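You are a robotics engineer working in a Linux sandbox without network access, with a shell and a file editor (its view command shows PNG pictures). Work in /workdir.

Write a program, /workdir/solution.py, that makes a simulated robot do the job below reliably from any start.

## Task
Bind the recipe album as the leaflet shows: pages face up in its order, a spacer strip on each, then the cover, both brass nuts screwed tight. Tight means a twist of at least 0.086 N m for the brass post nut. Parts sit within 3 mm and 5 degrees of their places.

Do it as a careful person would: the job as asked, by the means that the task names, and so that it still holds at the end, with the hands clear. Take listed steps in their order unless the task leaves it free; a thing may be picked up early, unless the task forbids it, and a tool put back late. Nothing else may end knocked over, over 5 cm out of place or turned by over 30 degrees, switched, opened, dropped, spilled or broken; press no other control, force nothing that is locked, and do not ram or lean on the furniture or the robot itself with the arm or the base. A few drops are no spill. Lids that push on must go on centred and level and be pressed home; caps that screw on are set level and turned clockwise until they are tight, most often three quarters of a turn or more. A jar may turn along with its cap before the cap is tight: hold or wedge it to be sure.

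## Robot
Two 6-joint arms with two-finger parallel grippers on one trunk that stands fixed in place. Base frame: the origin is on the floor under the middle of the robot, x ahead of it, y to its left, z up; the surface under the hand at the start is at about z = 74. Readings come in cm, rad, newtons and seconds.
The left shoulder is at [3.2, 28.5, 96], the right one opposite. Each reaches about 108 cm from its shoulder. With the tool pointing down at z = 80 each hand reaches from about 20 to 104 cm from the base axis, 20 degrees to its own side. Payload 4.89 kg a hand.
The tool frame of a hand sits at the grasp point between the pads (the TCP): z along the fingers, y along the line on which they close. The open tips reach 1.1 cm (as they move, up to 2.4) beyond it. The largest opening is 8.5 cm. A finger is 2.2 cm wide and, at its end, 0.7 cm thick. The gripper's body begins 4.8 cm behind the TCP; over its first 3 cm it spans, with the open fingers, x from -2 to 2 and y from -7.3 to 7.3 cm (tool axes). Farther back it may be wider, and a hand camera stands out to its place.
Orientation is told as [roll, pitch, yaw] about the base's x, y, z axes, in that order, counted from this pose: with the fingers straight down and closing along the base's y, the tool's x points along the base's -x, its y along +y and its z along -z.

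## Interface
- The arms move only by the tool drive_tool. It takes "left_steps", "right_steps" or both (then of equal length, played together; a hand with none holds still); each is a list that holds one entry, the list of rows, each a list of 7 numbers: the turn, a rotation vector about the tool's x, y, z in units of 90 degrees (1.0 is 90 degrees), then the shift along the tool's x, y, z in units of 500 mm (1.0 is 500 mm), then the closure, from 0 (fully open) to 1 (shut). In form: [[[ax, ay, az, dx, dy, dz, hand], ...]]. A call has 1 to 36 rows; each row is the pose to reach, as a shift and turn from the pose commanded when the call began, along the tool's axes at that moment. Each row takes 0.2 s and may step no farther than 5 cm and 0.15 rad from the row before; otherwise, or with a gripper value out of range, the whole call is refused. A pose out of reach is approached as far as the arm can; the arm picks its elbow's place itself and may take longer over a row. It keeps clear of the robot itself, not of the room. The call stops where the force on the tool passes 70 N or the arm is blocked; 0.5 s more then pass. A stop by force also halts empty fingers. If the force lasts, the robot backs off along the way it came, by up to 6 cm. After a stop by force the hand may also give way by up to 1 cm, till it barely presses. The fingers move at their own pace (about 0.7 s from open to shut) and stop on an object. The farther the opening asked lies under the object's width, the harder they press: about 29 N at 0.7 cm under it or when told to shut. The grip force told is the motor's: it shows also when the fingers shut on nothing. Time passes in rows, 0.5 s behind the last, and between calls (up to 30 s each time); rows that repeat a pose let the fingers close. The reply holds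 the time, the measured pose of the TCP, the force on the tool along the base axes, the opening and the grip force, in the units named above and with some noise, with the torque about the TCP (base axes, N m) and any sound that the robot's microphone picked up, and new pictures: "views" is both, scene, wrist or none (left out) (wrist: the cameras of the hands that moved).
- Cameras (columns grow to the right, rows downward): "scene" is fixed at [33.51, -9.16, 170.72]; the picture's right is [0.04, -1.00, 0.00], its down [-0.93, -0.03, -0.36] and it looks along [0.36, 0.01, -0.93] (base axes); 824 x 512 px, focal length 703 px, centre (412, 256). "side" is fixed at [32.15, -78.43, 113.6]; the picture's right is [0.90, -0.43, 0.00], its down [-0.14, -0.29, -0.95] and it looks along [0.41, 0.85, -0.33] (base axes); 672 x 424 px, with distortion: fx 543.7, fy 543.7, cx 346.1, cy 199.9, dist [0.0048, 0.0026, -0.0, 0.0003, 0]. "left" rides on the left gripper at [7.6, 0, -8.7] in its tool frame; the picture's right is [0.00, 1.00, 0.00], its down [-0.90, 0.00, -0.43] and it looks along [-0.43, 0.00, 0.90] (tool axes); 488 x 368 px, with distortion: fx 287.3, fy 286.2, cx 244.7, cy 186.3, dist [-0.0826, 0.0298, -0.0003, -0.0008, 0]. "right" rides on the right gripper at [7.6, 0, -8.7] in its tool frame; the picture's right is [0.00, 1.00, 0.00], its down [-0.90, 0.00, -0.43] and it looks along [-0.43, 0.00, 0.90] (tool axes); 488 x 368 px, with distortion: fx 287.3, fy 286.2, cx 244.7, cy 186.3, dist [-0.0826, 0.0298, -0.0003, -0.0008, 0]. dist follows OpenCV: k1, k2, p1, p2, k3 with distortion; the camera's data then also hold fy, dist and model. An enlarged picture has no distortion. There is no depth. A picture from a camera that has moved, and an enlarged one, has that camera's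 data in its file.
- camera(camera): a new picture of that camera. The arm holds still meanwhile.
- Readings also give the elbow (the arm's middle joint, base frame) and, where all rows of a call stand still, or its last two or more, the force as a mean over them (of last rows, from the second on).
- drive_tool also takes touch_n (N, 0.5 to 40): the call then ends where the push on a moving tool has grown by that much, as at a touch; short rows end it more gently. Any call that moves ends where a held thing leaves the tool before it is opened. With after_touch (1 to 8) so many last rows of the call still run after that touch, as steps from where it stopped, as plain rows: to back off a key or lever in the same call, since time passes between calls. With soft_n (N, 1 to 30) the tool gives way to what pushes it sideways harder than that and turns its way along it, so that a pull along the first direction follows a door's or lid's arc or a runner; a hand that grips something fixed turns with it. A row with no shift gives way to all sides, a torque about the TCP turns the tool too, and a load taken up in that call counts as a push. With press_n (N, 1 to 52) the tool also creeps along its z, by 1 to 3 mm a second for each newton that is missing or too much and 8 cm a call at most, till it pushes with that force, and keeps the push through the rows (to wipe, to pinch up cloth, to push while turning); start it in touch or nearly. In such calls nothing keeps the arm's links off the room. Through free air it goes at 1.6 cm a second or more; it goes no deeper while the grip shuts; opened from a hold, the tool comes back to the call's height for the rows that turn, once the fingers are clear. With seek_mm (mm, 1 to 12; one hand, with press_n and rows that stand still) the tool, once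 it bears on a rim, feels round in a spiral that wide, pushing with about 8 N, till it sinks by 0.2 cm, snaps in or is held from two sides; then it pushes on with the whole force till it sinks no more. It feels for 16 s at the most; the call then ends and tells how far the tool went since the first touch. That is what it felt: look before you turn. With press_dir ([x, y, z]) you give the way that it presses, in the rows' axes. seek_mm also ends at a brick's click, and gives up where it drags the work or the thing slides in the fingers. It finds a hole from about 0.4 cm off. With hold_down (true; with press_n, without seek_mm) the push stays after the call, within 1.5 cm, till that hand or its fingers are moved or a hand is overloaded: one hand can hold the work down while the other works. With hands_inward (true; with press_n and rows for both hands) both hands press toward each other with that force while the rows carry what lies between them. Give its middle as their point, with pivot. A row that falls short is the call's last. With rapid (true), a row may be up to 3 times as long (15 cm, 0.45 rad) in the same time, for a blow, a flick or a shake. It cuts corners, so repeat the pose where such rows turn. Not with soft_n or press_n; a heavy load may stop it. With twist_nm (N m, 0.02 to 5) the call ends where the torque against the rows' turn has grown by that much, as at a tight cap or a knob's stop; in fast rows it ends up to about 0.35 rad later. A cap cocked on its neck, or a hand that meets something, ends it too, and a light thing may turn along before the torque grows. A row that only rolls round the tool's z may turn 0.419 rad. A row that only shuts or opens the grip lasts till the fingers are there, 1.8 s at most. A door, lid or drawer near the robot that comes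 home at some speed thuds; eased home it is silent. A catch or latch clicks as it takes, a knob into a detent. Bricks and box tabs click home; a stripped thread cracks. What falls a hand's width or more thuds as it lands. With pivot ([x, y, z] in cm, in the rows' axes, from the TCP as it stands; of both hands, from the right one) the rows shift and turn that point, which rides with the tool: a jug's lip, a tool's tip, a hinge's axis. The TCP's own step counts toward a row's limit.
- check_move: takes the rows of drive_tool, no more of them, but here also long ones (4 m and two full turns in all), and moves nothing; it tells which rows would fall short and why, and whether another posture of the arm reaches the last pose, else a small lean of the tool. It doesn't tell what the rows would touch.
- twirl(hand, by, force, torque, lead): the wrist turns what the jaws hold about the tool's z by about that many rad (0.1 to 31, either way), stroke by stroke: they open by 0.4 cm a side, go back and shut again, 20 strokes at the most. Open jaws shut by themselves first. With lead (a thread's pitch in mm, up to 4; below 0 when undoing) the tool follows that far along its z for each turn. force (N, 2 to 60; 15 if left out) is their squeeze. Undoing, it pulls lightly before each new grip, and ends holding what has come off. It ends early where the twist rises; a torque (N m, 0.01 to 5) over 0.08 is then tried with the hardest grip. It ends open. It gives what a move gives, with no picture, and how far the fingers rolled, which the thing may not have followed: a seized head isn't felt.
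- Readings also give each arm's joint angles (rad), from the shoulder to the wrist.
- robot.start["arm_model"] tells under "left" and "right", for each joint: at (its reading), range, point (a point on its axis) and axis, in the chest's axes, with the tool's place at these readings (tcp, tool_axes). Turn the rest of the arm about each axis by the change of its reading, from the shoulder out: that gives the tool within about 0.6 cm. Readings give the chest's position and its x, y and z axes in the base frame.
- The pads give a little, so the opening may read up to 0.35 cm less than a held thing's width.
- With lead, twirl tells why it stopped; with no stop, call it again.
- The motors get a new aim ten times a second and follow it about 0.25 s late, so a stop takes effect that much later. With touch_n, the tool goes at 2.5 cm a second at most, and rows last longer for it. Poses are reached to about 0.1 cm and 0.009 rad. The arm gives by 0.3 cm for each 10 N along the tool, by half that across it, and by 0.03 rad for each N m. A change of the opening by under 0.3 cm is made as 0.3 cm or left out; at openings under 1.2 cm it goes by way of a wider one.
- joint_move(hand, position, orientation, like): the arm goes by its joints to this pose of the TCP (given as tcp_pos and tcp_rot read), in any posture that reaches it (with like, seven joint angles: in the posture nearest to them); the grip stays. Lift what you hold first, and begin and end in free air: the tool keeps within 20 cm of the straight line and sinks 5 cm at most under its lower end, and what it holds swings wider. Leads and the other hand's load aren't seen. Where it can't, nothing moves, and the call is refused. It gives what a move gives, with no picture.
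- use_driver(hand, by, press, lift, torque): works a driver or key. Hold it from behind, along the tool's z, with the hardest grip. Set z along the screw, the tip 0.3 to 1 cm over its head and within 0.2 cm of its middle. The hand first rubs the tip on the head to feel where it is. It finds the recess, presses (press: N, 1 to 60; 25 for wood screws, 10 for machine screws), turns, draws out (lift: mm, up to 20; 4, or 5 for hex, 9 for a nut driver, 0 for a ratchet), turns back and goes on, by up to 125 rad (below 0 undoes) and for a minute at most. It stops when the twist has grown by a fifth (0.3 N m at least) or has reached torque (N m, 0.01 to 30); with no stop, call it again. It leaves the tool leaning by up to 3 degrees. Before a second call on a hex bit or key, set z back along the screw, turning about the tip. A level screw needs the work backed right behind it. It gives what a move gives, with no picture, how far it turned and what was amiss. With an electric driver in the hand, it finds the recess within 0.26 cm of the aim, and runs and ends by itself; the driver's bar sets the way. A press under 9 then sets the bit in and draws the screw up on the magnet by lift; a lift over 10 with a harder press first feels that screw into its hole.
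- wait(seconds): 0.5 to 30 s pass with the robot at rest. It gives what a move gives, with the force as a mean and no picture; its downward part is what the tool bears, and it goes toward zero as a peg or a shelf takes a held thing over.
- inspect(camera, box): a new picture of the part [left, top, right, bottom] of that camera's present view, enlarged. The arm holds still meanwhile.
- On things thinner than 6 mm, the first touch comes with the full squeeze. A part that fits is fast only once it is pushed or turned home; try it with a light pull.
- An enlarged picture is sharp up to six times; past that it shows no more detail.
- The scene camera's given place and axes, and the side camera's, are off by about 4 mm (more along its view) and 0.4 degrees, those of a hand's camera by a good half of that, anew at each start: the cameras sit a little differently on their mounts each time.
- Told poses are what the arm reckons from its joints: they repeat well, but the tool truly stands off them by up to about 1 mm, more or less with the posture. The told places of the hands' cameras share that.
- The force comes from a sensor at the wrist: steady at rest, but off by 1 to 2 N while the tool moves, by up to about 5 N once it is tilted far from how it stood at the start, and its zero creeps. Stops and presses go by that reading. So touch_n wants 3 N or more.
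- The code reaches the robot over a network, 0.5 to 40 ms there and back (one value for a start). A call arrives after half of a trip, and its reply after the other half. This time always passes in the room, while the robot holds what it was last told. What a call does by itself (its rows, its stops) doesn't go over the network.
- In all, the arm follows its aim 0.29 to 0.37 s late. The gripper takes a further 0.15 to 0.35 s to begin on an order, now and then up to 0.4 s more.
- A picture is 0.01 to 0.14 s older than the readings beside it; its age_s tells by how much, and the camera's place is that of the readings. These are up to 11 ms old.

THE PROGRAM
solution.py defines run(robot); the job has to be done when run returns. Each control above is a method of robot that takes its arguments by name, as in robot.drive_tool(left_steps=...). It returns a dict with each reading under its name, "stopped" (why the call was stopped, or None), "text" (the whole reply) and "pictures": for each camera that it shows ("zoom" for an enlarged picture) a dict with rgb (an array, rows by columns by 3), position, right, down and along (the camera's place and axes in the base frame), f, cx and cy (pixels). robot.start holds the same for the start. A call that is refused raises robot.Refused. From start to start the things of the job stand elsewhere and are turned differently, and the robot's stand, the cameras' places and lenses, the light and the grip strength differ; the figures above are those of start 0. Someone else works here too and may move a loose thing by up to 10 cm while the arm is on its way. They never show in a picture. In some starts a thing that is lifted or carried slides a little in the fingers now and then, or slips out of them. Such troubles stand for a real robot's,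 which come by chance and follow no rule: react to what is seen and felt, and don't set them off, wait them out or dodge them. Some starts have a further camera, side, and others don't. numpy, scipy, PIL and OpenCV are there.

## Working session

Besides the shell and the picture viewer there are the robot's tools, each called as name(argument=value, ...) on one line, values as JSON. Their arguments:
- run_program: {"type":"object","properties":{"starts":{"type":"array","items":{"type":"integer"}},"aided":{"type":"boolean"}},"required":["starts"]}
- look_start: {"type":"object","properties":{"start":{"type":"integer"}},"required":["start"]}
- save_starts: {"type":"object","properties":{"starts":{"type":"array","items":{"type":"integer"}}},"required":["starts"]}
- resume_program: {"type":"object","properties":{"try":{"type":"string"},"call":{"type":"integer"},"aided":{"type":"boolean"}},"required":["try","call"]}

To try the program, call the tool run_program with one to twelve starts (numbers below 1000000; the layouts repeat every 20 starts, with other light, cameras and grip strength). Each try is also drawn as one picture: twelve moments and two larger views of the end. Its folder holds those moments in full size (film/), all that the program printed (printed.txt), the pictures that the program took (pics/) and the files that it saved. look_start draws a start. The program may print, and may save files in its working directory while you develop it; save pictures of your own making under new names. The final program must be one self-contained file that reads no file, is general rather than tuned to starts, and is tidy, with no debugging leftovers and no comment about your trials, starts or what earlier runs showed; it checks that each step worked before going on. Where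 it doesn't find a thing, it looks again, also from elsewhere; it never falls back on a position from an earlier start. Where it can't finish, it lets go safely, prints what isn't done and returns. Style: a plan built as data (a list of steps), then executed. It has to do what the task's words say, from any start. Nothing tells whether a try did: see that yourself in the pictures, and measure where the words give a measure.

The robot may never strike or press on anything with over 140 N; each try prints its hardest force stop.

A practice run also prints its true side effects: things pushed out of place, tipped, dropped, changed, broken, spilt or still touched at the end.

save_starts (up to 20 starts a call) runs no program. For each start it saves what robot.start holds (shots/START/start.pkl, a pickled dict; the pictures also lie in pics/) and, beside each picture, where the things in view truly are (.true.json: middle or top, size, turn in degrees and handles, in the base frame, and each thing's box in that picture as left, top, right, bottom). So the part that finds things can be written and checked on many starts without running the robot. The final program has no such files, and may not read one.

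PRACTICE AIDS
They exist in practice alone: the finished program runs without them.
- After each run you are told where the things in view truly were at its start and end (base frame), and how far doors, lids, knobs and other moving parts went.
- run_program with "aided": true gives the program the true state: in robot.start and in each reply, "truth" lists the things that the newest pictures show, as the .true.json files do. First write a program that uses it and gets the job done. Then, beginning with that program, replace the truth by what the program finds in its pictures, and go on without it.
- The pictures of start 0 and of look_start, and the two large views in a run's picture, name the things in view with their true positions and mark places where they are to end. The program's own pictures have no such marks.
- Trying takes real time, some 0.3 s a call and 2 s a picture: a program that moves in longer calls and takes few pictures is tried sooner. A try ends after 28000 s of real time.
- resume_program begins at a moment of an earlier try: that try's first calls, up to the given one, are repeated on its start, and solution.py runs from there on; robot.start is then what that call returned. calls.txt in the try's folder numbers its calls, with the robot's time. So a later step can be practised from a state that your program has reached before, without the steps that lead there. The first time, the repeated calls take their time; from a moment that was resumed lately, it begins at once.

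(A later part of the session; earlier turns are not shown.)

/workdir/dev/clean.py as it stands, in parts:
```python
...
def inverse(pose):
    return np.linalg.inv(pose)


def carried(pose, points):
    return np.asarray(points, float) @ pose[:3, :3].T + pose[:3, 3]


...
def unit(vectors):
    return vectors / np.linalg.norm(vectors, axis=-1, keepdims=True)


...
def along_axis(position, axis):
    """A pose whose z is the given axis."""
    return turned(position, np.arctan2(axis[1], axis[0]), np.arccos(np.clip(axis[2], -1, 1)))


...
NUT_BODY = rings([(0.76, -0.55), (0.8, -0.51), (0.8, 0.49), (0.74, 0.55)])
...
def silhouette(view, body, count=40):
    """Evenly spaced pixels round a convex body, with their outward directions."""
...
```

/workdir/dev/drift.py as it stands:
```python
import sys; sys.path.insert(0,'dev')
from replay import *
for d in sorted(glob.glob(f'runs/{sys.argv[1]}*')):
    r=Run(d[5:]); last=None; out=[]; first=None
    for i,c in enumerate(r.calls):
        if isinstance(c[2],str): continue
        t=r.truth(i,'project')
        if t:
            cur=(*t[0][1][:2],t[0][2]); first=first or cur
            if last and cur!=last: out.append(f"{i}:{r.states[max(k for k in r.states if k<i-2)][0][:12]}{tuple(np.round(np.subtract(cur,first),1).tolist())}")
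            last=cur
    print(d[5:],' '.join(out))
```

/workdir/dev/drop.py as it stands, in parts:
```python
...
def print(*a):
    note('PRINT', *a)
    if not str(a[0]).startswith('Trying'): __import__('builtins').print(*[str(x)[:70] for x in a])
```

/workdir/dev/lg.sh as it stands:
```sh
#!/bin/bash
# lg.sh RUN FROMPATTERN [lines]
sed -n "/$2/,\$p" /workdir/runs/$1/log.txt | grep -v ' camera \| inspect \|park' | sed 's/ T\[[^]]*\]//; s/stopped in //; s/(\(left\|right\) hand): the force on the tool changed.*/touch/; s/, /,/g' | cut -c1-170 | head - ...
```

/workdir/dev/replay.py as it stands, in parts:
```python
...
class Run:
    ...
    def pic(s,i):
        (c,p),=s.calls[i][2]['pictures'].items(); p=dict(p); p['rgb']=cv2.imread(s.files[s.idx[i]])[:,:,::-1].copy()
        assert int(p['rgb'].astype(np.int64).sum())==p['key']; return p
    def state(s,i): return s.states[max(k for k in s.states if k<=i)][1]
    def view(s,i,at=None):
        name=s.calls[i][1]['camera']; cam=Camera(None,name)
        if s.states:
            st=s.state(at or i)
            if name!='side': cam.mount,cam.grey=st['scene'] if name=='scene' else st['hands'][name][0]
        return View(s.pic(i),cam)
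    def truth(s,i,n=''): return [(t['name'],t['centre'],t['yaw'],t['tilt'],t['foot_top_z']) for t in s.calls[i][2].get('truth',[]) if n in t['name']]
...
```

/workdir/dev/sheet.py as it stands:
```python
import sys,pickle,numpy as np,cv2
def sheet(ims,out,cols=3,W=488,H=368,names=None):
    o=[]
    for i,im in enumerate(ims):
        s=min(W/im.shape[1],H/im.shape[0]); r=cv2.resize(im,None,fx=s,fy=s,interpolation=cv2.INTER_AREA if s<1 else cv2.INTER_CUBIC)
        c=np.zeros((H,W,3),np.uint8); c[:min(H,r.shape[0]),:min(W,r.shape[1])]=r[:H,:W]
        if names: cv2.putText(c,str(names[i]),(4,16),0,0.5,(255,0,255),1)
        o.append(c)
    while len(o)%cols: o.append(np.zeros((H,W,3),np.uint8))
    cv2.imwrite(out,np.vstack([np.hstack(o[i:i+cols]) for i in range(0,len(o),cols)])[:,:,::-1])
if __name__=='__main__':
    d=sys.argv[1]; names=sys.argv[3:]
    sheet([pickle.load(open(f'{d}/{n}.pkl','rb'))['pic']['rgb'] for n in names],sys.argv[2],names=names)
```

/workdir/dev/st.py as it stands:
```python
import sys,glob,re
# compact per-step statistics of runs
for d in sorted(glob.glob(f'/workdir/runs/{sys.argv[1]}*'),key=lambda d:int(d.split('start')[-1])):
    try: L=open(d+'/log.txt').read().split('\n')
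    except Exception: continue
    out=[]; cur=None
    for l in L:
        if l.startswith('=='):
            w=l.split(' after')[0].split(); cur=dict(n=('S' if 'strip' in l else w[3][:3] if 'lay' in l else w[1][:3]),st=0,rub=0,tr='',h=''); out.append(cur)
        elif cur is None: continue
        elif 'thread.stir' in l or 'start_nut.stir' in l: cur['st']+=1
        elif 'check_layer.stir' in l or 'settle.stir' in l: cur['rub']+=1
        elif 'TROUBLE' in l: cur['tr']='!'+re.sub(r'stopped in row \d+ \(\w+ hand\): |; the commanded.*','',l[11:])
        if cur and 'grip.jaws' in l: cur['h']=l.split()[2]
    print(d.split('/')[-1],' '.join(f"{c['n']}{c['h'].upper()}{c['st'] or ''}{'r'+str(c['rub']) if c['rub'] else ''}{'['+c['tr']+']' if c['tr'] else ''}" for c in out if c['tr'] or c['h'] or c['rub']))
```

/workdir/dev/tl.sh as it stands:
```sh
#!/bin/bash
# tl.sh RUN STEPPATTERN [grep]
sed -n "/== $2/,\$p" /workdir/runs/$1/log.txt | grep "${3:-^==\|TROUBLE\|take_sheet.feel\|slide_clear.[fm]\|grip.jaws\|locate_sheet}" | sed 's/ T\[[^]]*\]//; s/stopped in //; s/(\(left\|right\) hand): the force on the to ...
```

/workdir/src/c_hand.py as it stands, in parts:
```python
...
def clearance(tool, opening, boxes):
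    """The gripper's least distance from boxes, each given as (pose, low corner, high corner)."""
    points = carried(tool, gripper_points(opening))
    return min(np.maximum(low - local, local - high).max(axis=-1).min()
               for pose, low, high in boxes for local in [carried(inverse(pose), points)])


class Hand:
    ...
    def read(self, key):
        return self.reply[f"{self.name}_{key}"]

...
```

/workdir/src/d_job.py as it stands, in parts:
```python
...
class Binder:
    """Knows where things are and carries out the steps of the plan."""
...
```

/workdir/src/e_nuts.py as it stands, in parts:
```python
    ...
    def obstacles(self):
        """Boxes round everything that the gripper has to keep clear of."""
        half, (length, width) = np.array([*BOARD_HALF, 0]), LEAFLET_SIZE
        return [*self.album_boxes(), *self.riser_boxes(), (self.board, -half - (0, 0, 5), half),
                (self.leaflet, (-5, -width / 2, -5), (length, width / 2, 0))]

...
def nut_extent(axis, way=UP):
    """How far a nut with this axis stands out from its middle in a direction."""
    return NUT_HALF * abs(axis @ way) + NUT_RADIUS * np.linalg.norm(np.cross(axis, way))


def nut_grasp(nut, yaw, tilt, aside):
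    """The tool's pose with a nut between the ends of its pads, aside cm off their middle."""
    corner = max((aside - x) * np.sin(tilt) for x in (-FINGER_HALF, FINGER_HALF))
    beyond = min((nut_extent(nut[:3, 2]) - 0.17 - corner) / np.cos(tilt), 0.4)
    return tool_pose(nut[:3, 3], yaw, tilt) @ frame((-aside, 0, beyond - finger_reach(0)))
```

```bash
cd /workdir && python3 dev/drift.py 024; python3 dev/st.py 024 | cut -c1-330; dev/lg.sh 024_start23 '== screw a nut onto the right' 200 | grep -A45 "start_nut" | head -60
```

```text
024_start11 
024_start18 
024_start23 451:screw a nut (-0.1, 0.0, 0.0) 455:screw a nut (-0.1, 0.1, 0.0) 459:screw a nut (-0.2, 0.1, 0.0) 463:screw a nut (-0.3, 0.2, 0.0) 467:screw a nut (-0.3, 0.3, 0.0) 471:screw a nut (-0.4, 0.3, 0.0)
024_start29 499:screw a nut (0.0, 0.1, 0.0)
024_start33 473:screw a nut (0.0, -0.1, 0.0)
024_start35 560:screw a nut (-0.1, 0.0, 0.0)
024_start37 
024_start39 590:screw a nut (0.1, -0.1, 0.0) 598:screw a nut (0.2, -0.1, 0.0)
024_start4 
024_start7 463:screw a nut (0.0, -0.1, 0.0)
024_start4 redL1 SL1 yelR1 SL1 teaL1 SR1 pinL1 SR1 covR1 scrR scrL[!the move was the held thing left the tool] scrL1
024_start7 redL1 SL1 yelR1 SL1 teaL1 SR1 pinL1 SR1 covR1 scrL1 scrL1
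024_start11 redL1 SL1 yelR[!the move was the held thing left the tool] yelR1 SL1 teaL1 SR2 pinL[!the move was the held thing left the tool] pinL2 SR1 covR1 scrR scrL
024_start18 redL1 SR1 yelR3 SR1 teaL1 SR2 pinL2 SR1 covR1 scrR scrL[!the move was the held thing left the tool] scrL1
024_start23 redL1 SL1 yelR1 SL1 teaL1 SR1 pinL1 SR1 covR1 scrR scrL
024_start29 redL1 SL1 yelR1 SL1 teaL4 sear1 SR1 pinL2 SR1 covR1 scrL scrL1
024_start33 redL1 SL1 yelR1 SL1 teaL1 SR1 pinL1 SR1 covR1 scrL1 scrR
024_start35 redL2 sear1 SL3 Sr2 yelR1 SL1 teaL1 SR1 pinL1 SR1 covR1 scrL scrL
024_start37 redL1 SL1 yelR1 SL1 teaL3 SR1 pinL1 SR1 covR2 scrR1 scrR
024_start39 redL2 SL1 yelR1 SL1 teaL1 SR3 Sr1 pinL4 SR1 covR1 scrL tig[!the nut is not tight yet] scrL[!the left hand did not get a proper hold] scrL[!the left hand did not get a proper hold] scrL[!the left hand did not get a proper hold] scrL[!the left hand did not get a proper hold] scrL
  #385 609.7 r start_nut.move p[65.89,-4.07,85.05] r[0.0,0.002,1.592] F[0.1,0.7,0.6] op 1.6 
    > refit_nut [65.79 -3.87 83.04] guess [65.87 -4.02 83.05] share 0.60
  #388 611.4 r start_nut.move p[66.0,-4.26,82.6] r[0.0,0.002,1.592] F[-0.3,0.9,0.1] op 1.6 
  #389 614.4 r start_nut.feel p[66.05,-4.27,81.67] r[0.002,0.002,1.592] F[-0.3,0.5,1.4] op 1.6 STOP row 12 touch
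  #390 617.9 r run_down.roll p[66.05,-4.2,81.68] r[-0.002,0.004,-2.527] F[1.7,4.5,2.0] op 1.6 
  #391 619.6 r release.jaws p[66.06,-4.19,81.68] r[-0.002,0.002,-2.527] F[-0.2,0.8,0.9] op 2.48 
  #392 623.6 r run_down.roll p[65.99,-4.19,81.62] r[0.0,-0.005,-3.012] F[-0.6,0.9,0.6] op 2.48 
  #393 625.1 r grip.jaws p[65.99,-4.19,81.62] r[0.0,-0.005,-3.01] F[0.0,0.5,0.6] op 1.6 
  #394 629.0 r run_down.roll p[65.96,-4.2,81.55] r[0.0,0.0,-2.527] F[0.1,0.9,0.5] op 1.6 
  #395 630.3 r release.jaws p[65.96,-4.2,81.55] r[0.0,0.0,-2.529] F[0.2,0.8,0.4] op 2.52 
  #396 634.3 r run_down.roll p[65.96,-4.19,81.57] r[0.002,-0.003,-3.012] F[-0.4,0.8,0.5] op 2.52 
  #397 635.6 r grip.jaws p[65.97,-4.19,81.57] r[0.002,-0.003,-3.011] F[-0.2,0.7,0.8] op 1.6 
  #398 639.5 r run_down.roll p[65.96,-4.19,81.5] r[0.002,-0.004,-2.525] F[-0.2,0.6,0.9] op 1.6 
  #399 641.0 r release.jaws p[65.96,-4.19,81.5] r[0.002,-0.004,-2.525] F[0.2,0.6,0.9] op 2.48 
  #400 645.0 r run_down.roll p[65.98,-4.17,81.5] r[-0.002,-0.003,-3.01] F[-0.5,0.5,0.9] op 2.48 
  #401 646.3 r grip.jaws p[65.98,-4.17,81.5] r[-0.002,-0.003,-3.009] F[-0.5,0.4,1.1] op 1.6 
  #402 650.6 r run_down.roll p[65.99,-4.19,81.42] r[0.0,-0.002,-2.531] F[-0.4,0.2,0.2] op 1.6 
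  #403 651.9 r release.jaws p[65.99,-4.19,81.42] r[0.0,0.0,-2.531] F[-0.2,0.3,0.0] op 2.48 
  #404 655.9 r run_down.roll p[65.99,-4.11,81.45] r[0.0,0.001,-3.011] F[0.1,0.3,0.3] op 2.48 
  #405 657.2 r grip.jaws p[65.99,-4.11,81.46] r[0.0,0.001,-3.011] F[0.3,0.5,0.7] op 1.6 
  #406 661.5 r run_down.roll p[65.98,-4.11,81.4] r[0.002,0.0,-2.522] F[0.0,0.2,1.3] op 1.6 
  #407 662.8 r release.jaws p[65.98,-4.11,81.4] r[0.002,0.0,-2.522] F[-0.1,0.4,1.0] op 2.48 
  #408 666.8 r run_down.roll p[65.98,-4.09,81.35] r[0.0,-0.001,-3.013] F[-0.3,1.1,1.3] op 2.48 
  #409 668.1 r grip.jaws p[65.99,-4.09,81.35] r[0.0,-0.001,-3.013] F[-0.4,0.8,1.3] op 1.6 
  #410 672.0 r run_down.roll p[65.97,-4.11,81.29] r[0.0,-0.002,-2.522] F[-0.6,0.0,0.6] op 1.6 
  #411 673.3 r release.jaws p[65.97,-4.11,81.3] r[0.0,-0.002,-2.522] F[-0.6,0.1,0.7] op 2.48 
  #412 677.2 r run_down.roll p[65.96,-4.09,81.29] r[0.001,-0.002,-3.012] F[-0.4,0.8,1.4] op 2.48 
  #413 678.6 r grip.jaws p[65.97,-4.08,81.3] r[0.001,-0.002,-3.012] F[-0.3,0.9,1.5] op 1.6 
  #414 682.0 r run_down.roll p[65.95,-4.06,81.21] r[-0.002,-0.002,-1.335] F[0.4,0.5,0.9] op 1.55 STOP row 15 (right hand): the torque grew by the amount asked; the comman
== tighten the right nut after call 414 clock 682.0 real 1099
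  #415 694.2 r action.tighten p[65.96,-4.05,81.21] r[-0.002,-0.002,-1.417] F[-0.4,0.6,1.2] op 2.48 STOP the twist at the wrist rose to the torque asked for
== check the right nut after call 415 clock 694.2 real 1127
  #416 695.5 r rise.move p[65.94,-4.08,83.43] r[-0.002,-0.002,-1.417] F[-0.3,0.6,0.3] op 2.48 
  #417 696.8 r feel_height.jaws p[65.94,-4.07,83.44] r[-0.002,-0.002,-1.417] F[0.0,0.3,0.0] op 0.0 
  #418 702.2 r feel_height.move p[65.93,-4.07,83.44] r[0.004,0.0,1.592] F[-0.3,0.5,0.7] op 0.0 
  #419 704.4 r feel_height.feel p[65.87,-4.09,82.17] r[0.004,0.0,1.59] F[-0.1,-0.1,2.5] op 0.0 STOP row 9 touch
    > feel_height show failed <lambda>() missing 1 required positional argument: 'e'
== screw a nut onto the left post after call 419 clock 704.4 real 1137
  #420 705.6 r rise.move p[65.87,-4.08,83.42] r[0.004,0.0,1.59] F[-0.2,0.4,0.8] op 0.0 
    > overview [62.92  1.15 75.01] r[0.  0.  0.4]
    > loose_nuts [[69.9,10.3,75.2]]
  #423 713.3 l examine_nut.move p[70.58,20.16,87.24] r[-0.119,-0.3,0.003] F[-1.2,1.0,0.1] op 8.53 
  #426 714.9 l examine_nut.move p[70.83,8.38,87.26] r[-0.118,-0.302,0.002] F[-1.1,0.8,0.0] op 8.53 
    > locate_nut [69.86  9.94 75.62] axis [-0.07  0.02  1.  ] near [69.86 10.35 75.21]
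    > plan_grasp [69.86  9.94 77.63] ypr [0. 0. 0.] w 1.6
  #429 719.6 l sight_posts.move p[65.77,6.07,83.55] r[0.0,0.002,-1.555] F[-0.6,1.5,0.2] op 8.53 
  #430 720.7 l sight_posts.move p[65.78,6.1,81.77] r[0.0,0.002,-1.553] F[-0.8,2.0,0.0] op 8.53 
    > fit_album [63.97  0.96 76.48] r[0.  0.  1.4] mount [-0.09  0.09 -0.01] r[0.1 0.2 0.1]
  #433 721.9 l rise.move p[65.79,6.09,83.48] r[0.0,0.002,-1.553] F[-0.8,1.1,-0.6] op 8.53 
--
  #442 736.3 l start_nut.move p[65.79,6.08,85.15] r[0.002,0.0,-1.548] F[-0.4,1.6,0.2] op 1.6 
    > refit_nut [65.82  5.99 83.08] guess [65.76  6.06 83.08] share 0.66
  #445 738.0 l start_nut.move p[65.79,6.13,82.71] r[0.002,0.0,-1.548] F[-0.8,1.0,0.3] op 1.6 
  #446 741.1 l start_nut.feel p[65.82,6.1,81.76] r[0.0,0.0,-1.548] F[-0.4,1.1,1.7] op 1.55 STOP row 13 touch
  #447 743.4 l run_down.roll p[65.86,6.05,81.79] r[0.002,0.007,3.035] F[0.6,-1.5,0.3] op 1.55 
  #448 744.8 l release.jaws p[65.86,6.18,81.74] r[-0.005,-0.003,3.033] F[-1.0,1.3,0.5] op 2.48 
  #449 748.8 l run_down.roll p[65.78,6.2,81.79] r[-0.004,-0.003,2.554] F[-1.2,1.7,0.4] op 2.48 
  #450 750.1 l grip.jaws p[65.76,6.12,81.79] r[-0.002,-0.003,2.554] F[-1.6,-1.1,0.2] op 1.6 
  #451 754.8 l run_down.roll p[65.72,6.12,81.73] r[0.002,-0.002,3.035] F[-1.8,-1.6,0.3] op 1.55 
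  #452 756.1 l release.jaws p[65.73,6.15,81.73] r[0.002,-0.002,3.033] F[-1.0,1.2,-0.3] op 2.48 
```

```bash
cd /workdir && grep "#4[5-8][0-9] " runs/024_start23/log.txt | sed -n 4,30p | cut -c1-135 | sed 's/, /,/g'; python3 - <<'P'
import sys; sys.path.insert(0,'dev')
from replay import *
r=Run('024_start23')
ims=[]
for i in (387,444):
    v=r.view(i); im=v.rgb.astype(np.uint8).copy()
    for c,col in {387:(((65.79,-3.87,83.04),(0,255,0)),((65.87,-4.02,83.05),(255,0,255))),444:(((65.82,5.99,83.08),(0,255,0)),((65.76,6.06,83.08),(255,0,255)))}[i]:
        for p in silhouette(v,NUT_BODY+c)[0]: cv2.circle(im,tuple(p.round().astype(int).tolist()),1,col,-1)
    ims.append(im); print(r.truth(i,'nut'))
sheet(ims,'dev/a1.png',cols=2)
P
```

```text
  #453 760.1 l run_down.roll p[65.71,6.24,81.69] r[0.0,-0.003,2.555] F[-1.2,1.3,0.2] T[-0.22,-0.15,0.0] op 2.48 
  #454 761.4 l grip.jaws p[65.7,6.2,81.69] r[0.002,-0.003,2.555] F[-1.8,-0.6,0.1] T[-0.28,-0.13,-0.03] op 1.55 
  #455 765.7 l run_down.roll p[65.66,6.18,81.62] r[0.0,0.002,3.039] F[-2.2,-0.9,0.1] T[-0.24,-0.15,0.01] op 1.55 
  #456 767.0 l release.jaws p[65.67,6.21,81.62] r[0.001,0.002,3.037] F[-1.0,1.4,0.1] T[-0.2,-0.14,-0.01] op 2.48 
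  #457 771.0 l run_down.roll p[65.66,6.25,81.64] r[0.0,-0.002,2.552] F[-1.0,1.0,-0.1] T[-0.17,-0.14,-0.02] op 2.48 
  #458 772.3 l grip.jaws p[65.66,6.25,81.64] r[0.0,-0.002,2.554] F[-1.1,0.7,0.1] T[-0.17,-0.12,-0.01] op 1.55 
  #459 777.0 l run_down.roll p[65.56,6.24,81.58] r[0.0,-0.003,3.04] F[-1.8,-0.5,-0.1] T[-0.33,-0.04,0.01] op 1.55 
  #460 778.3 l release.jaws p[65.56,6.24,81.58] r[0.0,-0.003,3.039] F[-0.8,1.7,0.1] T[-0.28,-0.11,0.0] op 2.48 
  #461 782.3 l run_down.roll p[65.54,6.34,81.55] r[0.0,0.0,2.553] F[-0.8,1.7,-0.2] T[-0.27,-0.1,-0.02] op 2.48 
  #462 783.6 l grip.jaws p[65.55,6.33,81.55] r[0.0,0.0,2.553] F[-0.4,1.2,-0.1] T[-0.23,-0.06,-0.02] op 1.55 
  #463 788.7 l run_down.roll p[65.52,6.31,81.46] r[0.0,0.002,3.037] F[-2.3,-0.4,0.2] T[-0.34,-0.1,0.0] op 1.55 
  #464 790.0 l release.jaws p[65.54,6.34,81.47] r[0.0,0.003,3.035] F[-1.2,1.2,0.5] T[-0.2,-0.17,-0.01] op 2.48 
  #465 794.0 l run_down.roll p[65.52,6.4,81.49] r[0.0,-0.004,2.552] F[-1.0,1.6,-0.2] T[-0.24,-0.14,-0.02] op 2.48 
  #466 795.5 l grip.jaws p[65.52,6.4,81.49] r[0.0,-0.003,2.554] F[-1.3,1.8,-0.1] T[-0.27,-0.15,-0.02] op 1.55 
  #467 799.8 l run_down.roll p[65.42,6.38,81.43] r[0.004,-0.003,3.039] F[-1.7,-0.6,0.0] T[-0.34,-0.04,-0.01] op 1.55 
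  #468 801.1 l release.jaws p[65.52,6.41,81.44] r[-0.002,0.0,3.04] F[-0.5,1.0,0.0] T[-0.17,-0.06,-0.02] op 2.48 
  #469 805.0 l run_down.roll p[65.5,6.47,81.46] r[-0.002,-0.002,2.55] F[-0.9,1.4,-0.4] T[-0.23,-0.12,-0.01] op 2.48 
  #470 806.4 l grip.jaws p[65.48,6.44,81.45] r[0.0,-0.002,2.552] F[-1.5,-0.2,0.1] T[-0.24,-0.09,-0.02] op 1.55 
  #471 811.9 l run_down.roll p[65.42,6.44,81.36] r[0.002,0.0,3.044] F[-0.6,1.1,0.0] T[-0.2,-0.2,0.01] op 1.55 
  #472 813.2 l release.jaws p[65.42,6.43,81.37] r[0.002,0.0,3.044] F[-1.1,1.6,-0.1] T[-0.24,-0.15,-0.01] op 2.48 
  #473 817.1 l run_down.roll p[65.44,6.53,81.33] r[0.002,-0.002,2.553] F[-0.6,1.8,-0.2] T[-0.27,-0.07,-0.01] op 2.48 
  #474 818.5 l grip.jaws p[65.43,6.52,81.33] r[0.002,-0.002,2.555] F[-0.8,1.3,-0.3] T[-0.27,-0.09,-0.01] op 1.55 
  #475 820.4 l run_down.roll p[65.42,6.46,81.37] r[-0.003,-0.004,0.803] F[-0.3,1.8,0.2] T[-0.32,-0.06,-0.07] op 1.55 STOP stopp
  #476 833.0 l action.tighten p[65.52,6.46,81.34] r[-0.003,-0.003,0.712] F[-1.2,2.0,-0.1] T[-0.31,-0.15,-0.02] op 2.48 STOP the
  #477 834.3 l rise.move p[65.5,6.46,83.45] r[-0.003,-0.003,0.712] F[-0.7,1.4,0.0] T[-0.24,-0.09,-0.01] op 2.48 
  #478 835.8 l feel_height.jaws p[65.5,6.46,83.46] r[-0.003,-0.003,0.712] F[-1.0,1.4,0.2] T[-0.24,-0.14,-0.02] op 0.0 
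  #479 840.1 l feel_height.move p[65.8,5.99,83.41] r[-0.002,-0.002,-1.547] F[-0.8,1.9,-0.2] T[-0.29,-0.1,-0.01] op 0.0 
[('brass post nut', [70.0, 10.0, 75.6], -175.0, 0, [75.1, 76.2]), ('brass post nut', [65.9, -3.8, 83.2], 158.0, 0, [82.6, 83.7])]
[('brass post nut', [65.9, 6.0, 83.2], 97.0, 0, [82.6, 83.7]), ('brass post nut', [66.0, -4.0, 79.3], 145.0, 0, [78.8, 79.9])]
```

View /workdir/dev/a1.png

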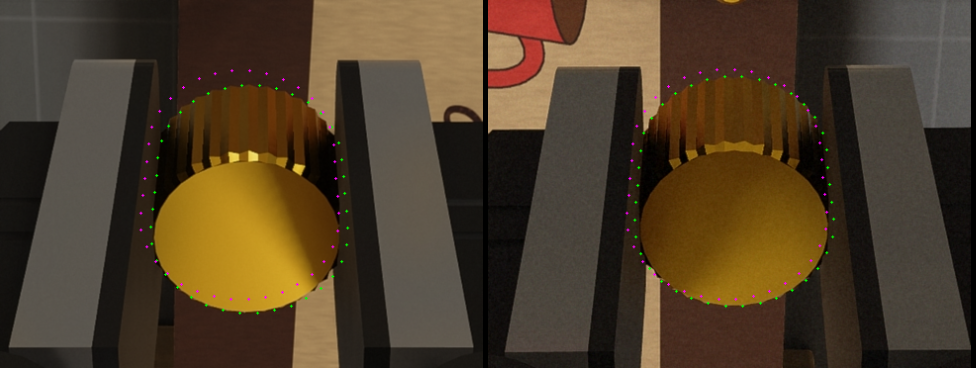

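```bash
cd /workdir && dev/tl.sh 024_start39 'screw a nut onto the right' '^==\|TROUBLE\|take_nut.feel\|locate_nut\|plan_grasp\|refit\|tighten\|start_nut.feel\|STOP\|rise.move.*op 1' 60 | cut -c1-140; grep "grip.jaws" runs/024_start39/log.txt | tail -16 | head -8| cut -c1-140; python3 - <<'P'
import sys; sys.path.insert(0,'dev')
from replay import *
r=Run('024_start39'); L=open(r.dir+'/log.txt').read().split('\n')
ex=[int(l.split()[0][1:]) for l in L if 'inspect' in l and ('take_nut' in l or 'examine_nut' in l)]
ex=ex[3:15]
for i in ex[::3]: print(i,r.truth(i,'nut'))
sheet([r.pic(i)['rgb'] for i in ex[:3]+ex[-3:]],'dev/a1.png',cols=3,names=ex[:3]+ex[-3:],W=400,H=300)
P
```

```text
== screw a nut onto the right post after call 385
    > locate_nut [81.51  1.95 75.64] axis [-0.07 -0.01  1.  ] near [82.06  1.85 75.25]
    > plan_grasp [81.51  1.95 77.67] ypr [0. 0. 0.] w 1.6
    > refit_nut [81.5   1.89 75.62] guess [81.51  1.95 75.63] share 0.91
  #405 623.8 l take_nut.feel p[81.54,1.94,77.67] r[0.002,-0.002,-0.003] F[0.6,-0.7,1.4] op 2.53 
  #407 626.6 l rise.move p[81.53,1.92,82.96] r[0.002,-0.002,-0.003] F[0.6,-0.6,0.4] op 1.6 
    > refit_nut [76.17  5.98 83.11] guess [76.12  5.98 83.11] share 0.57
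  #412 634.1 l start_nut.feel p[76.11,5.9,81.82] r[0.002,0.002,-1.538] F[0.5,-0.3,1.5] op 1.6 STOP row 12 touch
  #425 663.9 l run_down.roll p[76.2,5.89,81.69] r[0.0,-0.005,2.479] F[0.0,-0.7,1.7] op 1.57 STOP row 3 (left hand): the torque grew by the a
== tighten the right nut after call 425
  #426 728.9 l action.tighten p[75.93,6.05,81.33] r[0.007,0.007,-2.931] F[0.5,-0.7,0.7] op 2.5 
!! TROUBLE the nut is not tight yet
== tighten the right nut after call 426
  #427 762.6 l action.tighten p[75.92,5.97,81.38] r[-0.005,-0.005,-0.054] F[0.6,-0.4,1.3] op 2.5 STOP the twist at the wrist rose to the tor
== check the right nut after call 427
  #431 770.5 l feel_height.feel p[76.1,5.95,82.25] r[0.0,-0.003,-1.532] F[0.3,-0.8,2.0] op 0.0 STOP row 8 touch
== screw a nut onto the left post after call 431
    > locate_nut [91.85 30.2  74.79] axis [-0.76  0.64 -0.  ] near [91.81 30.35 75.25]
    > plan_grasp [90.14 30.51 76.8 ] ypr [-10. -30.   0.] w 1.935640646055102
    > refit_nut [91.9  30.14 74.77] guess [91.85 30.2  74.78] share 0.87
  #446 788.1 l take_nut.feel p[90.13,30.5,76.79] r[-0.002,-0.524,-0.176] F[-0.3,-0.1,1.7] op 2.88 
  #447 791.5 l grip.jaws p[90.19,30.55,77.15] r[0.007,-0.53,-0.178] F[-0.9,0.4,2.5] op 0.61 STOP row 1 (left hand): the held thing left the 
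!! TROUBLE the left hand did not get a proper hold
== screw a nut onto the left post after call 448
  #449 794.3 l rise.move p[90.15,30.55,83.48] r[0.007,-0.53,-0.178] F[-0.1,-0.1,1.1] op 1.47 
    > locate_nut [92.56 30.33 74.75] axis [-0.76  0.66 -0.01] near [92.56 30.5  75.25]
    > plan_grasp [90.48 30.18 76.8 ] ypr [  4. -30.  -0.] w 1.9091883092036783
    > refit_nut [92.61 30.29 74.77] guess [92.56 30.33 74.78] share 0.89
  #463 811.5 l take_nut.feel p[90.52,30.19,76.81] r[0.004,-0.525,0.073] F[-0.2,0.5,1.6] op 2.82 
  #464 813.4 l grip.jaws p[90.57,30.26,77.19] r[0.005,-0.538,0.075] F[-1.0,0.4,2.7] op 0.58 STOP row 1 (left hand): the held thing left the 
!! TROUBLE the left hand did not get a proper hold
== screw a nut onto the left post after call 465
  #466 816.0 l rise.move p[90.54,30.28,83.45] r[0.005,-0.538,0.075] F[0.1,-0.1,0.8] op 1.47 
    > locate_nut [92.46 30.27 74.81] axis [-0.53  0.85  0.02] near [92.56 30.5  75.25]
    > plan_grasp [90.21 28.85 76.71] ypr [-148.   40.    0.] w 1.1000000000000005
    > refit_nut [92.58 30.25 74.78] guess [92.46 30.27 74.78] share 0.85
  #480 837.1 l take_nut.feel p[90.35,28.82,76.73] r[0.0,0.696,-2.578] F[-0.3,0.0,1.7] op 2.05 
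!! TROUBLE the left hand did not get a proper hold
== screw a nut onto the left post after call 482
  #483 841.4 l rise.move p[90.32,28.86,83.54] r[0.0,0.698,-2.578] F[0.3,0.1,1.0] op 1.76 
    > locate_nut [92.8  30.48 74.77] axis [-0.67  0.75  0.  ] near [92.71 30.65 75.25]
    > plan_grasp [90.72 30.6  76.8 ] ypr [ -3. -30.   0.] w 1.909188309203679
    > refit_nut [92.85 30.45 74.77] guess [92.8  30.48 74.78] share 0.92
  #497 858.5 l take_nut.feel p[90.81,30.66,76.76] r[0.002,-0.522,-0.056] F[0.3,0.4,1.6] op 2.82 
!! TROUBLE the left hand did not get a proper hold
== screw a nut onto the left post after call 499
  #500 863.2 l rise.move p[90.76,30.63,83.48] r[0.0,-0.52,-0.056] F[0.4,-0.1,0.9] op 1.44 
    > locate_nut [92.89 32.57 74.73] axis [0.41 0.91 0.01] near [92.71 32.9  75.25]
    > plan_grasp [90.82 33.51 76.71] ypr [156.  40.   0.] w 1.1000000000000003
    > refit_nut [92.96 32.52 74.78] guess [92.89 32.57 74.78] share 0.97
  #514 884.0 l take_nut.feel p[90.89,33.46,76.75] r[0.0,0.693,2.719] F[0.4,0.0,1.6] op 1.95 
  #516 887.7 l rise.move p[90.87,33.51,83.48] r[0.0,0.693,2.719] F[0.5,-0.3,0.7] op 1.12 
    > locate_nut [49.26  0.04 74.74] axis [0.43 0.9  0.01] near [49.36  0.35 75.25]
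    > refit_nut [49.28  0.03 74.77] guess [49.26  0.04 74.78] share 0.87
  #537 926.1 l take_nut.feel p[49.7,0.81,76.71] r[-0.002,-0.171,-2.016] F[1.0,-1.3,1.4] op 2.5 
  #539 928.8 l rise.move p[49.69,0.83,78.72] r[-0.002,-0.171,-2.016] F[1.2,-0.8,0.1] op 1.57 
    > locate_nut [49.28  0.29 74.51] axis [-0.11 -0.02  0.99] near [49.36  0.65 75.25]
    > plan_grasp [49.28  0.29 76.57] ypr [0. 0. 0.] w 1.6
    > refit_nut [49.23  0.27 74.52] guess [49.28  0.29 74.53] share 0.88
  #566 973.6 l take_nut.feel p[49.28,0.26,76.53] r[0.0,-0.002,-0.002] F[1.0,-0.9,1.1] op 2.53 
  #420 652.5 l grip.jaws p[76.15, 5.89, 81.72] r[-0.001, 0.004, 2.6] F[-0.1, -0.6, 0.6] T[0.05, 0.05, 0.01] op 1.6 
  #424 662.8 l grip.jaws p[76.17, 5.89, 81.69] r[-0.007, -0.002, 2.599] F[0.0, -0.5, 1.3] T[0.05, 0.08, 0.03] op 1.57 
  #447 791.5 l grip.jaws p[90.19, 30.55, 77.15] r[0.007, -0.53, -0.178] F[-0.9, 0.4, 2.5] T[0.03, 0.08, 0.02] op 0.61 STOP stopped in row 1 
  #464 813.4 l grip.jaws p[90.57, 30.26, 77.19] r[0.005, -0.538, 0.075] F[-1.0, 0.4, 2.7] T[0.01, 0.08, 0.03] op 0.58 STOP stopped in row 1 
  #481 838.5 l grip.jaws p[90.34, 28.81, 76.73] r[0.0, 0.698, -2.578] F[-0.1, -0.1, 1.9] T[-0.07, 0.14, 0.03] op 0.83 
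  #498 860.5 l grip.jaws p[90.76, 30.61, 76.78] r[0.0, -0.52, -0.056] F[0.2, -0.2, 2.1] T[0.0, 0.14, 0.0] op 0.58 
  #515 886.1 l grip.jaws p[90.89, 33.47, 76.75] r[0.0, 0.693, 2.719] F[0.1, -0.1, 1.7] T[0.04, 0.12, -0.02] op 1.12 
  #538 927.5 l grip.jaws p[49.71, 0.81, 76.71] r[-0.002, -0.171, -2.016] F[1.0, -1.4, 1.5] T[0.22, 0.11, -0.03] op 1.57 
437 [('brass post nut', [91.8, 30.1, 74.8], 48.0, 90, [73.6, 75.9]), ('brass post nut', [76.0, 6.0, 79.3], 45.0, 0, [78.8, 79.9])]
454 [('brass post nut', [92.6, 30.3, 74.8], 47.0, 90, [73.8, 75.8]), ('brass post nut', [76.0, 6.0, 79.3], 45.0, 0, [78.8, 79.9])]
471 [('brass post nut', [92.5, 30.2, 74.8], 35.0, 90, [73.7, 75.9]), ('brass post nut', [76.0, 6.0, 79.3], 45.0, 0, [78.8, 79.9])]
488 [('brass post nut', [92.8, 30.4, 74.8], 40.0, 90, [73.8, 75.8]), ('brass post nut', [76.0, 6.0, 79.3], 45.0, 0, [78.8, 79.9])]
```

View /workdir/dev/a1.png

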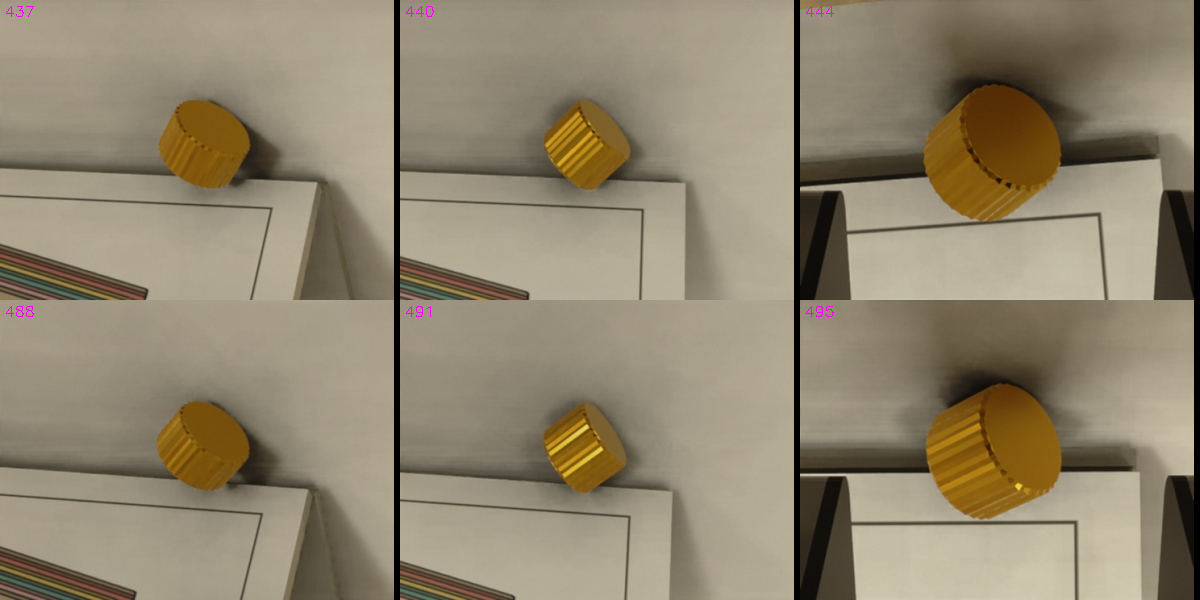

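```bash
cd /workdir; grep -h locate_leaflet runs/024_start{39,18,4,35,7,11,23,33}/log.txt; dev/tl.sh 024_start18 'screw a nut onto the left' '^==\|TROUBLE\|locate_nut\|plan_grasp\|STOP.*held' 12 | cut -c1-140;  dev/tl.sh 024_start4 'screw a nut onto the left' '^==\|TROUBLE\|locate_nut\|plan_grasp\|STOP.*held' 12 | cut -c1-140; dev/tl.sh 024_start35 'screw a nut onto the left' '^==\|TROUBLE\|locate_nut\|plan_grasp\|STOP.*held' 12 | cut -c1-140; python3 - <<'P'
import sys; sys.path.insert(0,'dev')
from replay import *
for n in ('024_start39','024_start18','024_start4','024_start35'):
    r=Run(n); T=[(i,t[1:3]) for i in r.idx for t in r.truth(i,'leaflet')]
    print(n,T[:1],T[-1:])
r=Run('024_start39'); st=r.state(440)['b']
b=Binder.__new__(Binder); b.__dict__.update(st)
nut=along_axis((91.85,30.2,74.78),unit(np.array([-.76,.64,0])))
print(carried(inverse(b.leaflet),nut[:3,3]))
for yaw in (-40,-10,50,140,-130):
  for tilt in (-30,0,20):
    print(yaw,tilt,[round(clearance(g,2*nut_extent(nut[:3,2],g[:3,1])+0.9,b.obstacles()),2) for a in (-.8,-.5,0,.5,.8) for g in [nut_grasp(nut,np.radians(yaw),np.radians(tilt),a)]])
P
```

```text
    > locate_leaflet [92.26 11.63 73.95] r[ -1.  -60.   -1.7]
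    > locate_leaflet [92.28 -4.51 73.98] r[ -0.7 -60.   -1.1]
    > locate_leaflet [82.23  0.15 73.98] r[  0.7 -60.    1.1]
    > locate_leaflet [82.37 -7.38 73.99] r[ -1.5 -60.   -2.7]
    > locate_leaflet [81.86 -9.85 73.99] r[  0.7 -60.    1.1]
    > locate_leaflet [82.46  1.27 73.94] r[ -0.3 -60.   -0.6]
    > locate_leaflet [81.11 11.49 73.91] r[ -1.1 -60.   -1.9]
    > locate_leaflet [82.25  5.74 73.91] r[  0.5 -60.    0.9]
== screw a nut onto the left post after call 431
    > locate_nut [91.   12.92 74.77] axis [ 0.43  0.02 -0.9 ] near [90.67 12.78 75.28]
    > plan_grasp [90.28 12.89 76.78] ypr [  3. -20.   0.] w 1.6000000000000005
    > locate_nut [49.33  0.05 74.44] axis [ 0.04 -0.01 -1.  ] near [49.5  -0.1  75.28]
    > locate_nut [49.39  0.56 74.71] axis [ 0.02 -1.   -0.01] near [49.65  0.5  75.28]
  #496 841.4 l tip_over.move p[49.35,-0.18,78.71] r[0.005,1.201,1.576] F[1.5,0.9,0.6] op 0.55 STOP row 10 (left hand): the held thing left t
!! TROUBLE the move was row 10 (left hand): the held thing left the tool
== screw a nut onto the left post after call 497
    > locate_nut [46.47  0.11 74.43] axis [ 0.08  0.01 -1.  ] near [46.65  0.03 75.28]
    > locate_nut [46.71  0.78 74.75] axis [ 0.   -1.   -0.01] near [46.95  0.63 75.28]
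    > locate_nut [46.75  0.83 74.45] axis [-0.03  0.    1.  ] near [46.95  0.78 75.28]
    > plan_grasp [46.75  0.83 76.55] ypr [0. 0. 0.] w 1.6
== screw a nut onto the left post after call 419
    > locate_nut [79.71  9.21 74.77] axis [1.   0.05 0.02] near [79.56  9.25 75.28]
    > plan_grasp [80.21  9.23 76.8 ] ypr [3. 0. 0.] w 1.6
    > locate_nut [39.04 -0.04 74.75] axis [1.   0.05 0.02] near [38.76 -0.05 75.28]
  #459 757.8 l tip_over.move p[39.92,0.12,78.68] r[-0.019,0.063,-0.29] F[0.3,-0.1,-0.8] op 0.57 STOP row 22 (left hand): the held thing left
!! TROUBLE the move was row 22 (left hand): the held thing left the tool
== screw a nut onto the left post after call 460
    > locate_nut [42.23 -2.99 74.51] axis [-0.04  0.01  1.  ] near [41.91 -2.9  75.28]
    > plan_grasp [42.23 -2.99 76.57] ypr [0. 0. 0.] w 1.6
== tighten the left nut after call 518
== check the left nut after call 519
== check the album with the hands clear after call 523
== screw a nut onto the left post after call 469
    > locate_nut [79.55 13.49 74.76] axis [ 0.99 -0.11  0.01] near [79.44 13.19 75.29]
    > plan_grasp [80.05 13.44 76.77] ypr [-6.  0.  0.] w 1.6
    > locate_nut [38.94  0.16 74.81] axis [ 1.   -0.07  0.01] near [39.    0.27 75.29]
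    > locate_nut [38.97  0.31 74.45] axis [-0.06  0.03  1.  ] near [39.    0.42 75.29]
    > plan_grasp [38.97  0.31 76.54] ypr [0. 0. 0.] w 1.6
== tighten the left nut after call 572
== check the left nut after call 573
== check the album with the hands clear after call 577
== take the hands clear after call 580
024_start39 [(6, ([101.9, 11.2, 87.3], -91.0))] [(571, ([102.8, 10.9, 87.3], -94.0))]
024_start18 [(6, ([101.4, -4.7, 87.3], -90.0))] [(570, ([101.6, -4.8, 87.3], -90.0))]
024_start4 [(6, ([92.2, 0.3, 87.3], -90.0))] [(485, ([92.2, 0.3, 87.3], -90.0))]
024_start35 [(6, ([91.9, -7.8, 87.3], -92.0))] [(541, ([91.9, -7.8, 87.3], -92.0))]
[ 0.21 18.54  1.3 ]
-40 -30 [np.float64(0.41), np.float64(0.24), np.float64(-0.15), np.float64(-0.55), np.float64(-0.66)]
-40 0 [np.float64(-0.12), np.float64(-0.33), np.float64(-0.67), np.float64(-1.01), np.float64(-1.21)]
-40 20 [np.float64(-0.76), np.float64(-0.94), np.float64(-1.25), np.float64(-1.24), np.float64(-1.44)]
-10 -30 [np.float64(0.71), np.float64(0.85), np.float64(0.47), np.float64(-0.02), np.float64(-0.19)]
-10 0 [np.float64(0.61), np.float64(0.36), np.float64(-0.07), np.float64(-0.5), np.float64(-0.67)]
-10 20 [np.float64(-0.29), np.float64(-0.58), np.float64(-1.04), np.float64(-1.5), np.float64(-1.77)]
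50 -30 [np.float64(0.35), np.float64(0.16), np.float64(-0.14), np.float64(-0.45), np.float64(-0.53)]
50 0 [np.float64(-1.01), np.float64(-1.17), np.float64(-1.44), np.float64(-1.71), np.float64(-1.87)]
50 20 [np.float64(-2.34), np.float64(-2.14), np.float64(-2.42), np.float64(-2.32), np.float64(-2.13)]
140 -30 [np.float64(-2.24), np.float64(-2.48), np.float64(-2.25), np.float64(-2.0), np.float64(-2.25)]
140 0 [np.float64(-2.27), np.float64(-2.48), np.float64(-2.45), np.float64(-2.21), np.float64(-2.0)]
140 20 [np.float64(-1.01), np.float64(-0.86), np.float64(-0.54), np.float64(-0.18), np.float64(0.04)]
-130 -30 [np.float64(-2.25), np.float64(-2.3), np.float64(-2.49), np.float64(-2.18), np.float64(-2.24)]
-130 0 [np.float64(-1.87), np.float64(-1.71), np.float64(-1.44), np.float64(-1.17), np.float64(-1.01)]
-130 20 [np.float64(-0.74), np.float64(-0.64), np.float64(-0.39), np.float64(-0.1), np.float64(0.07)]
```

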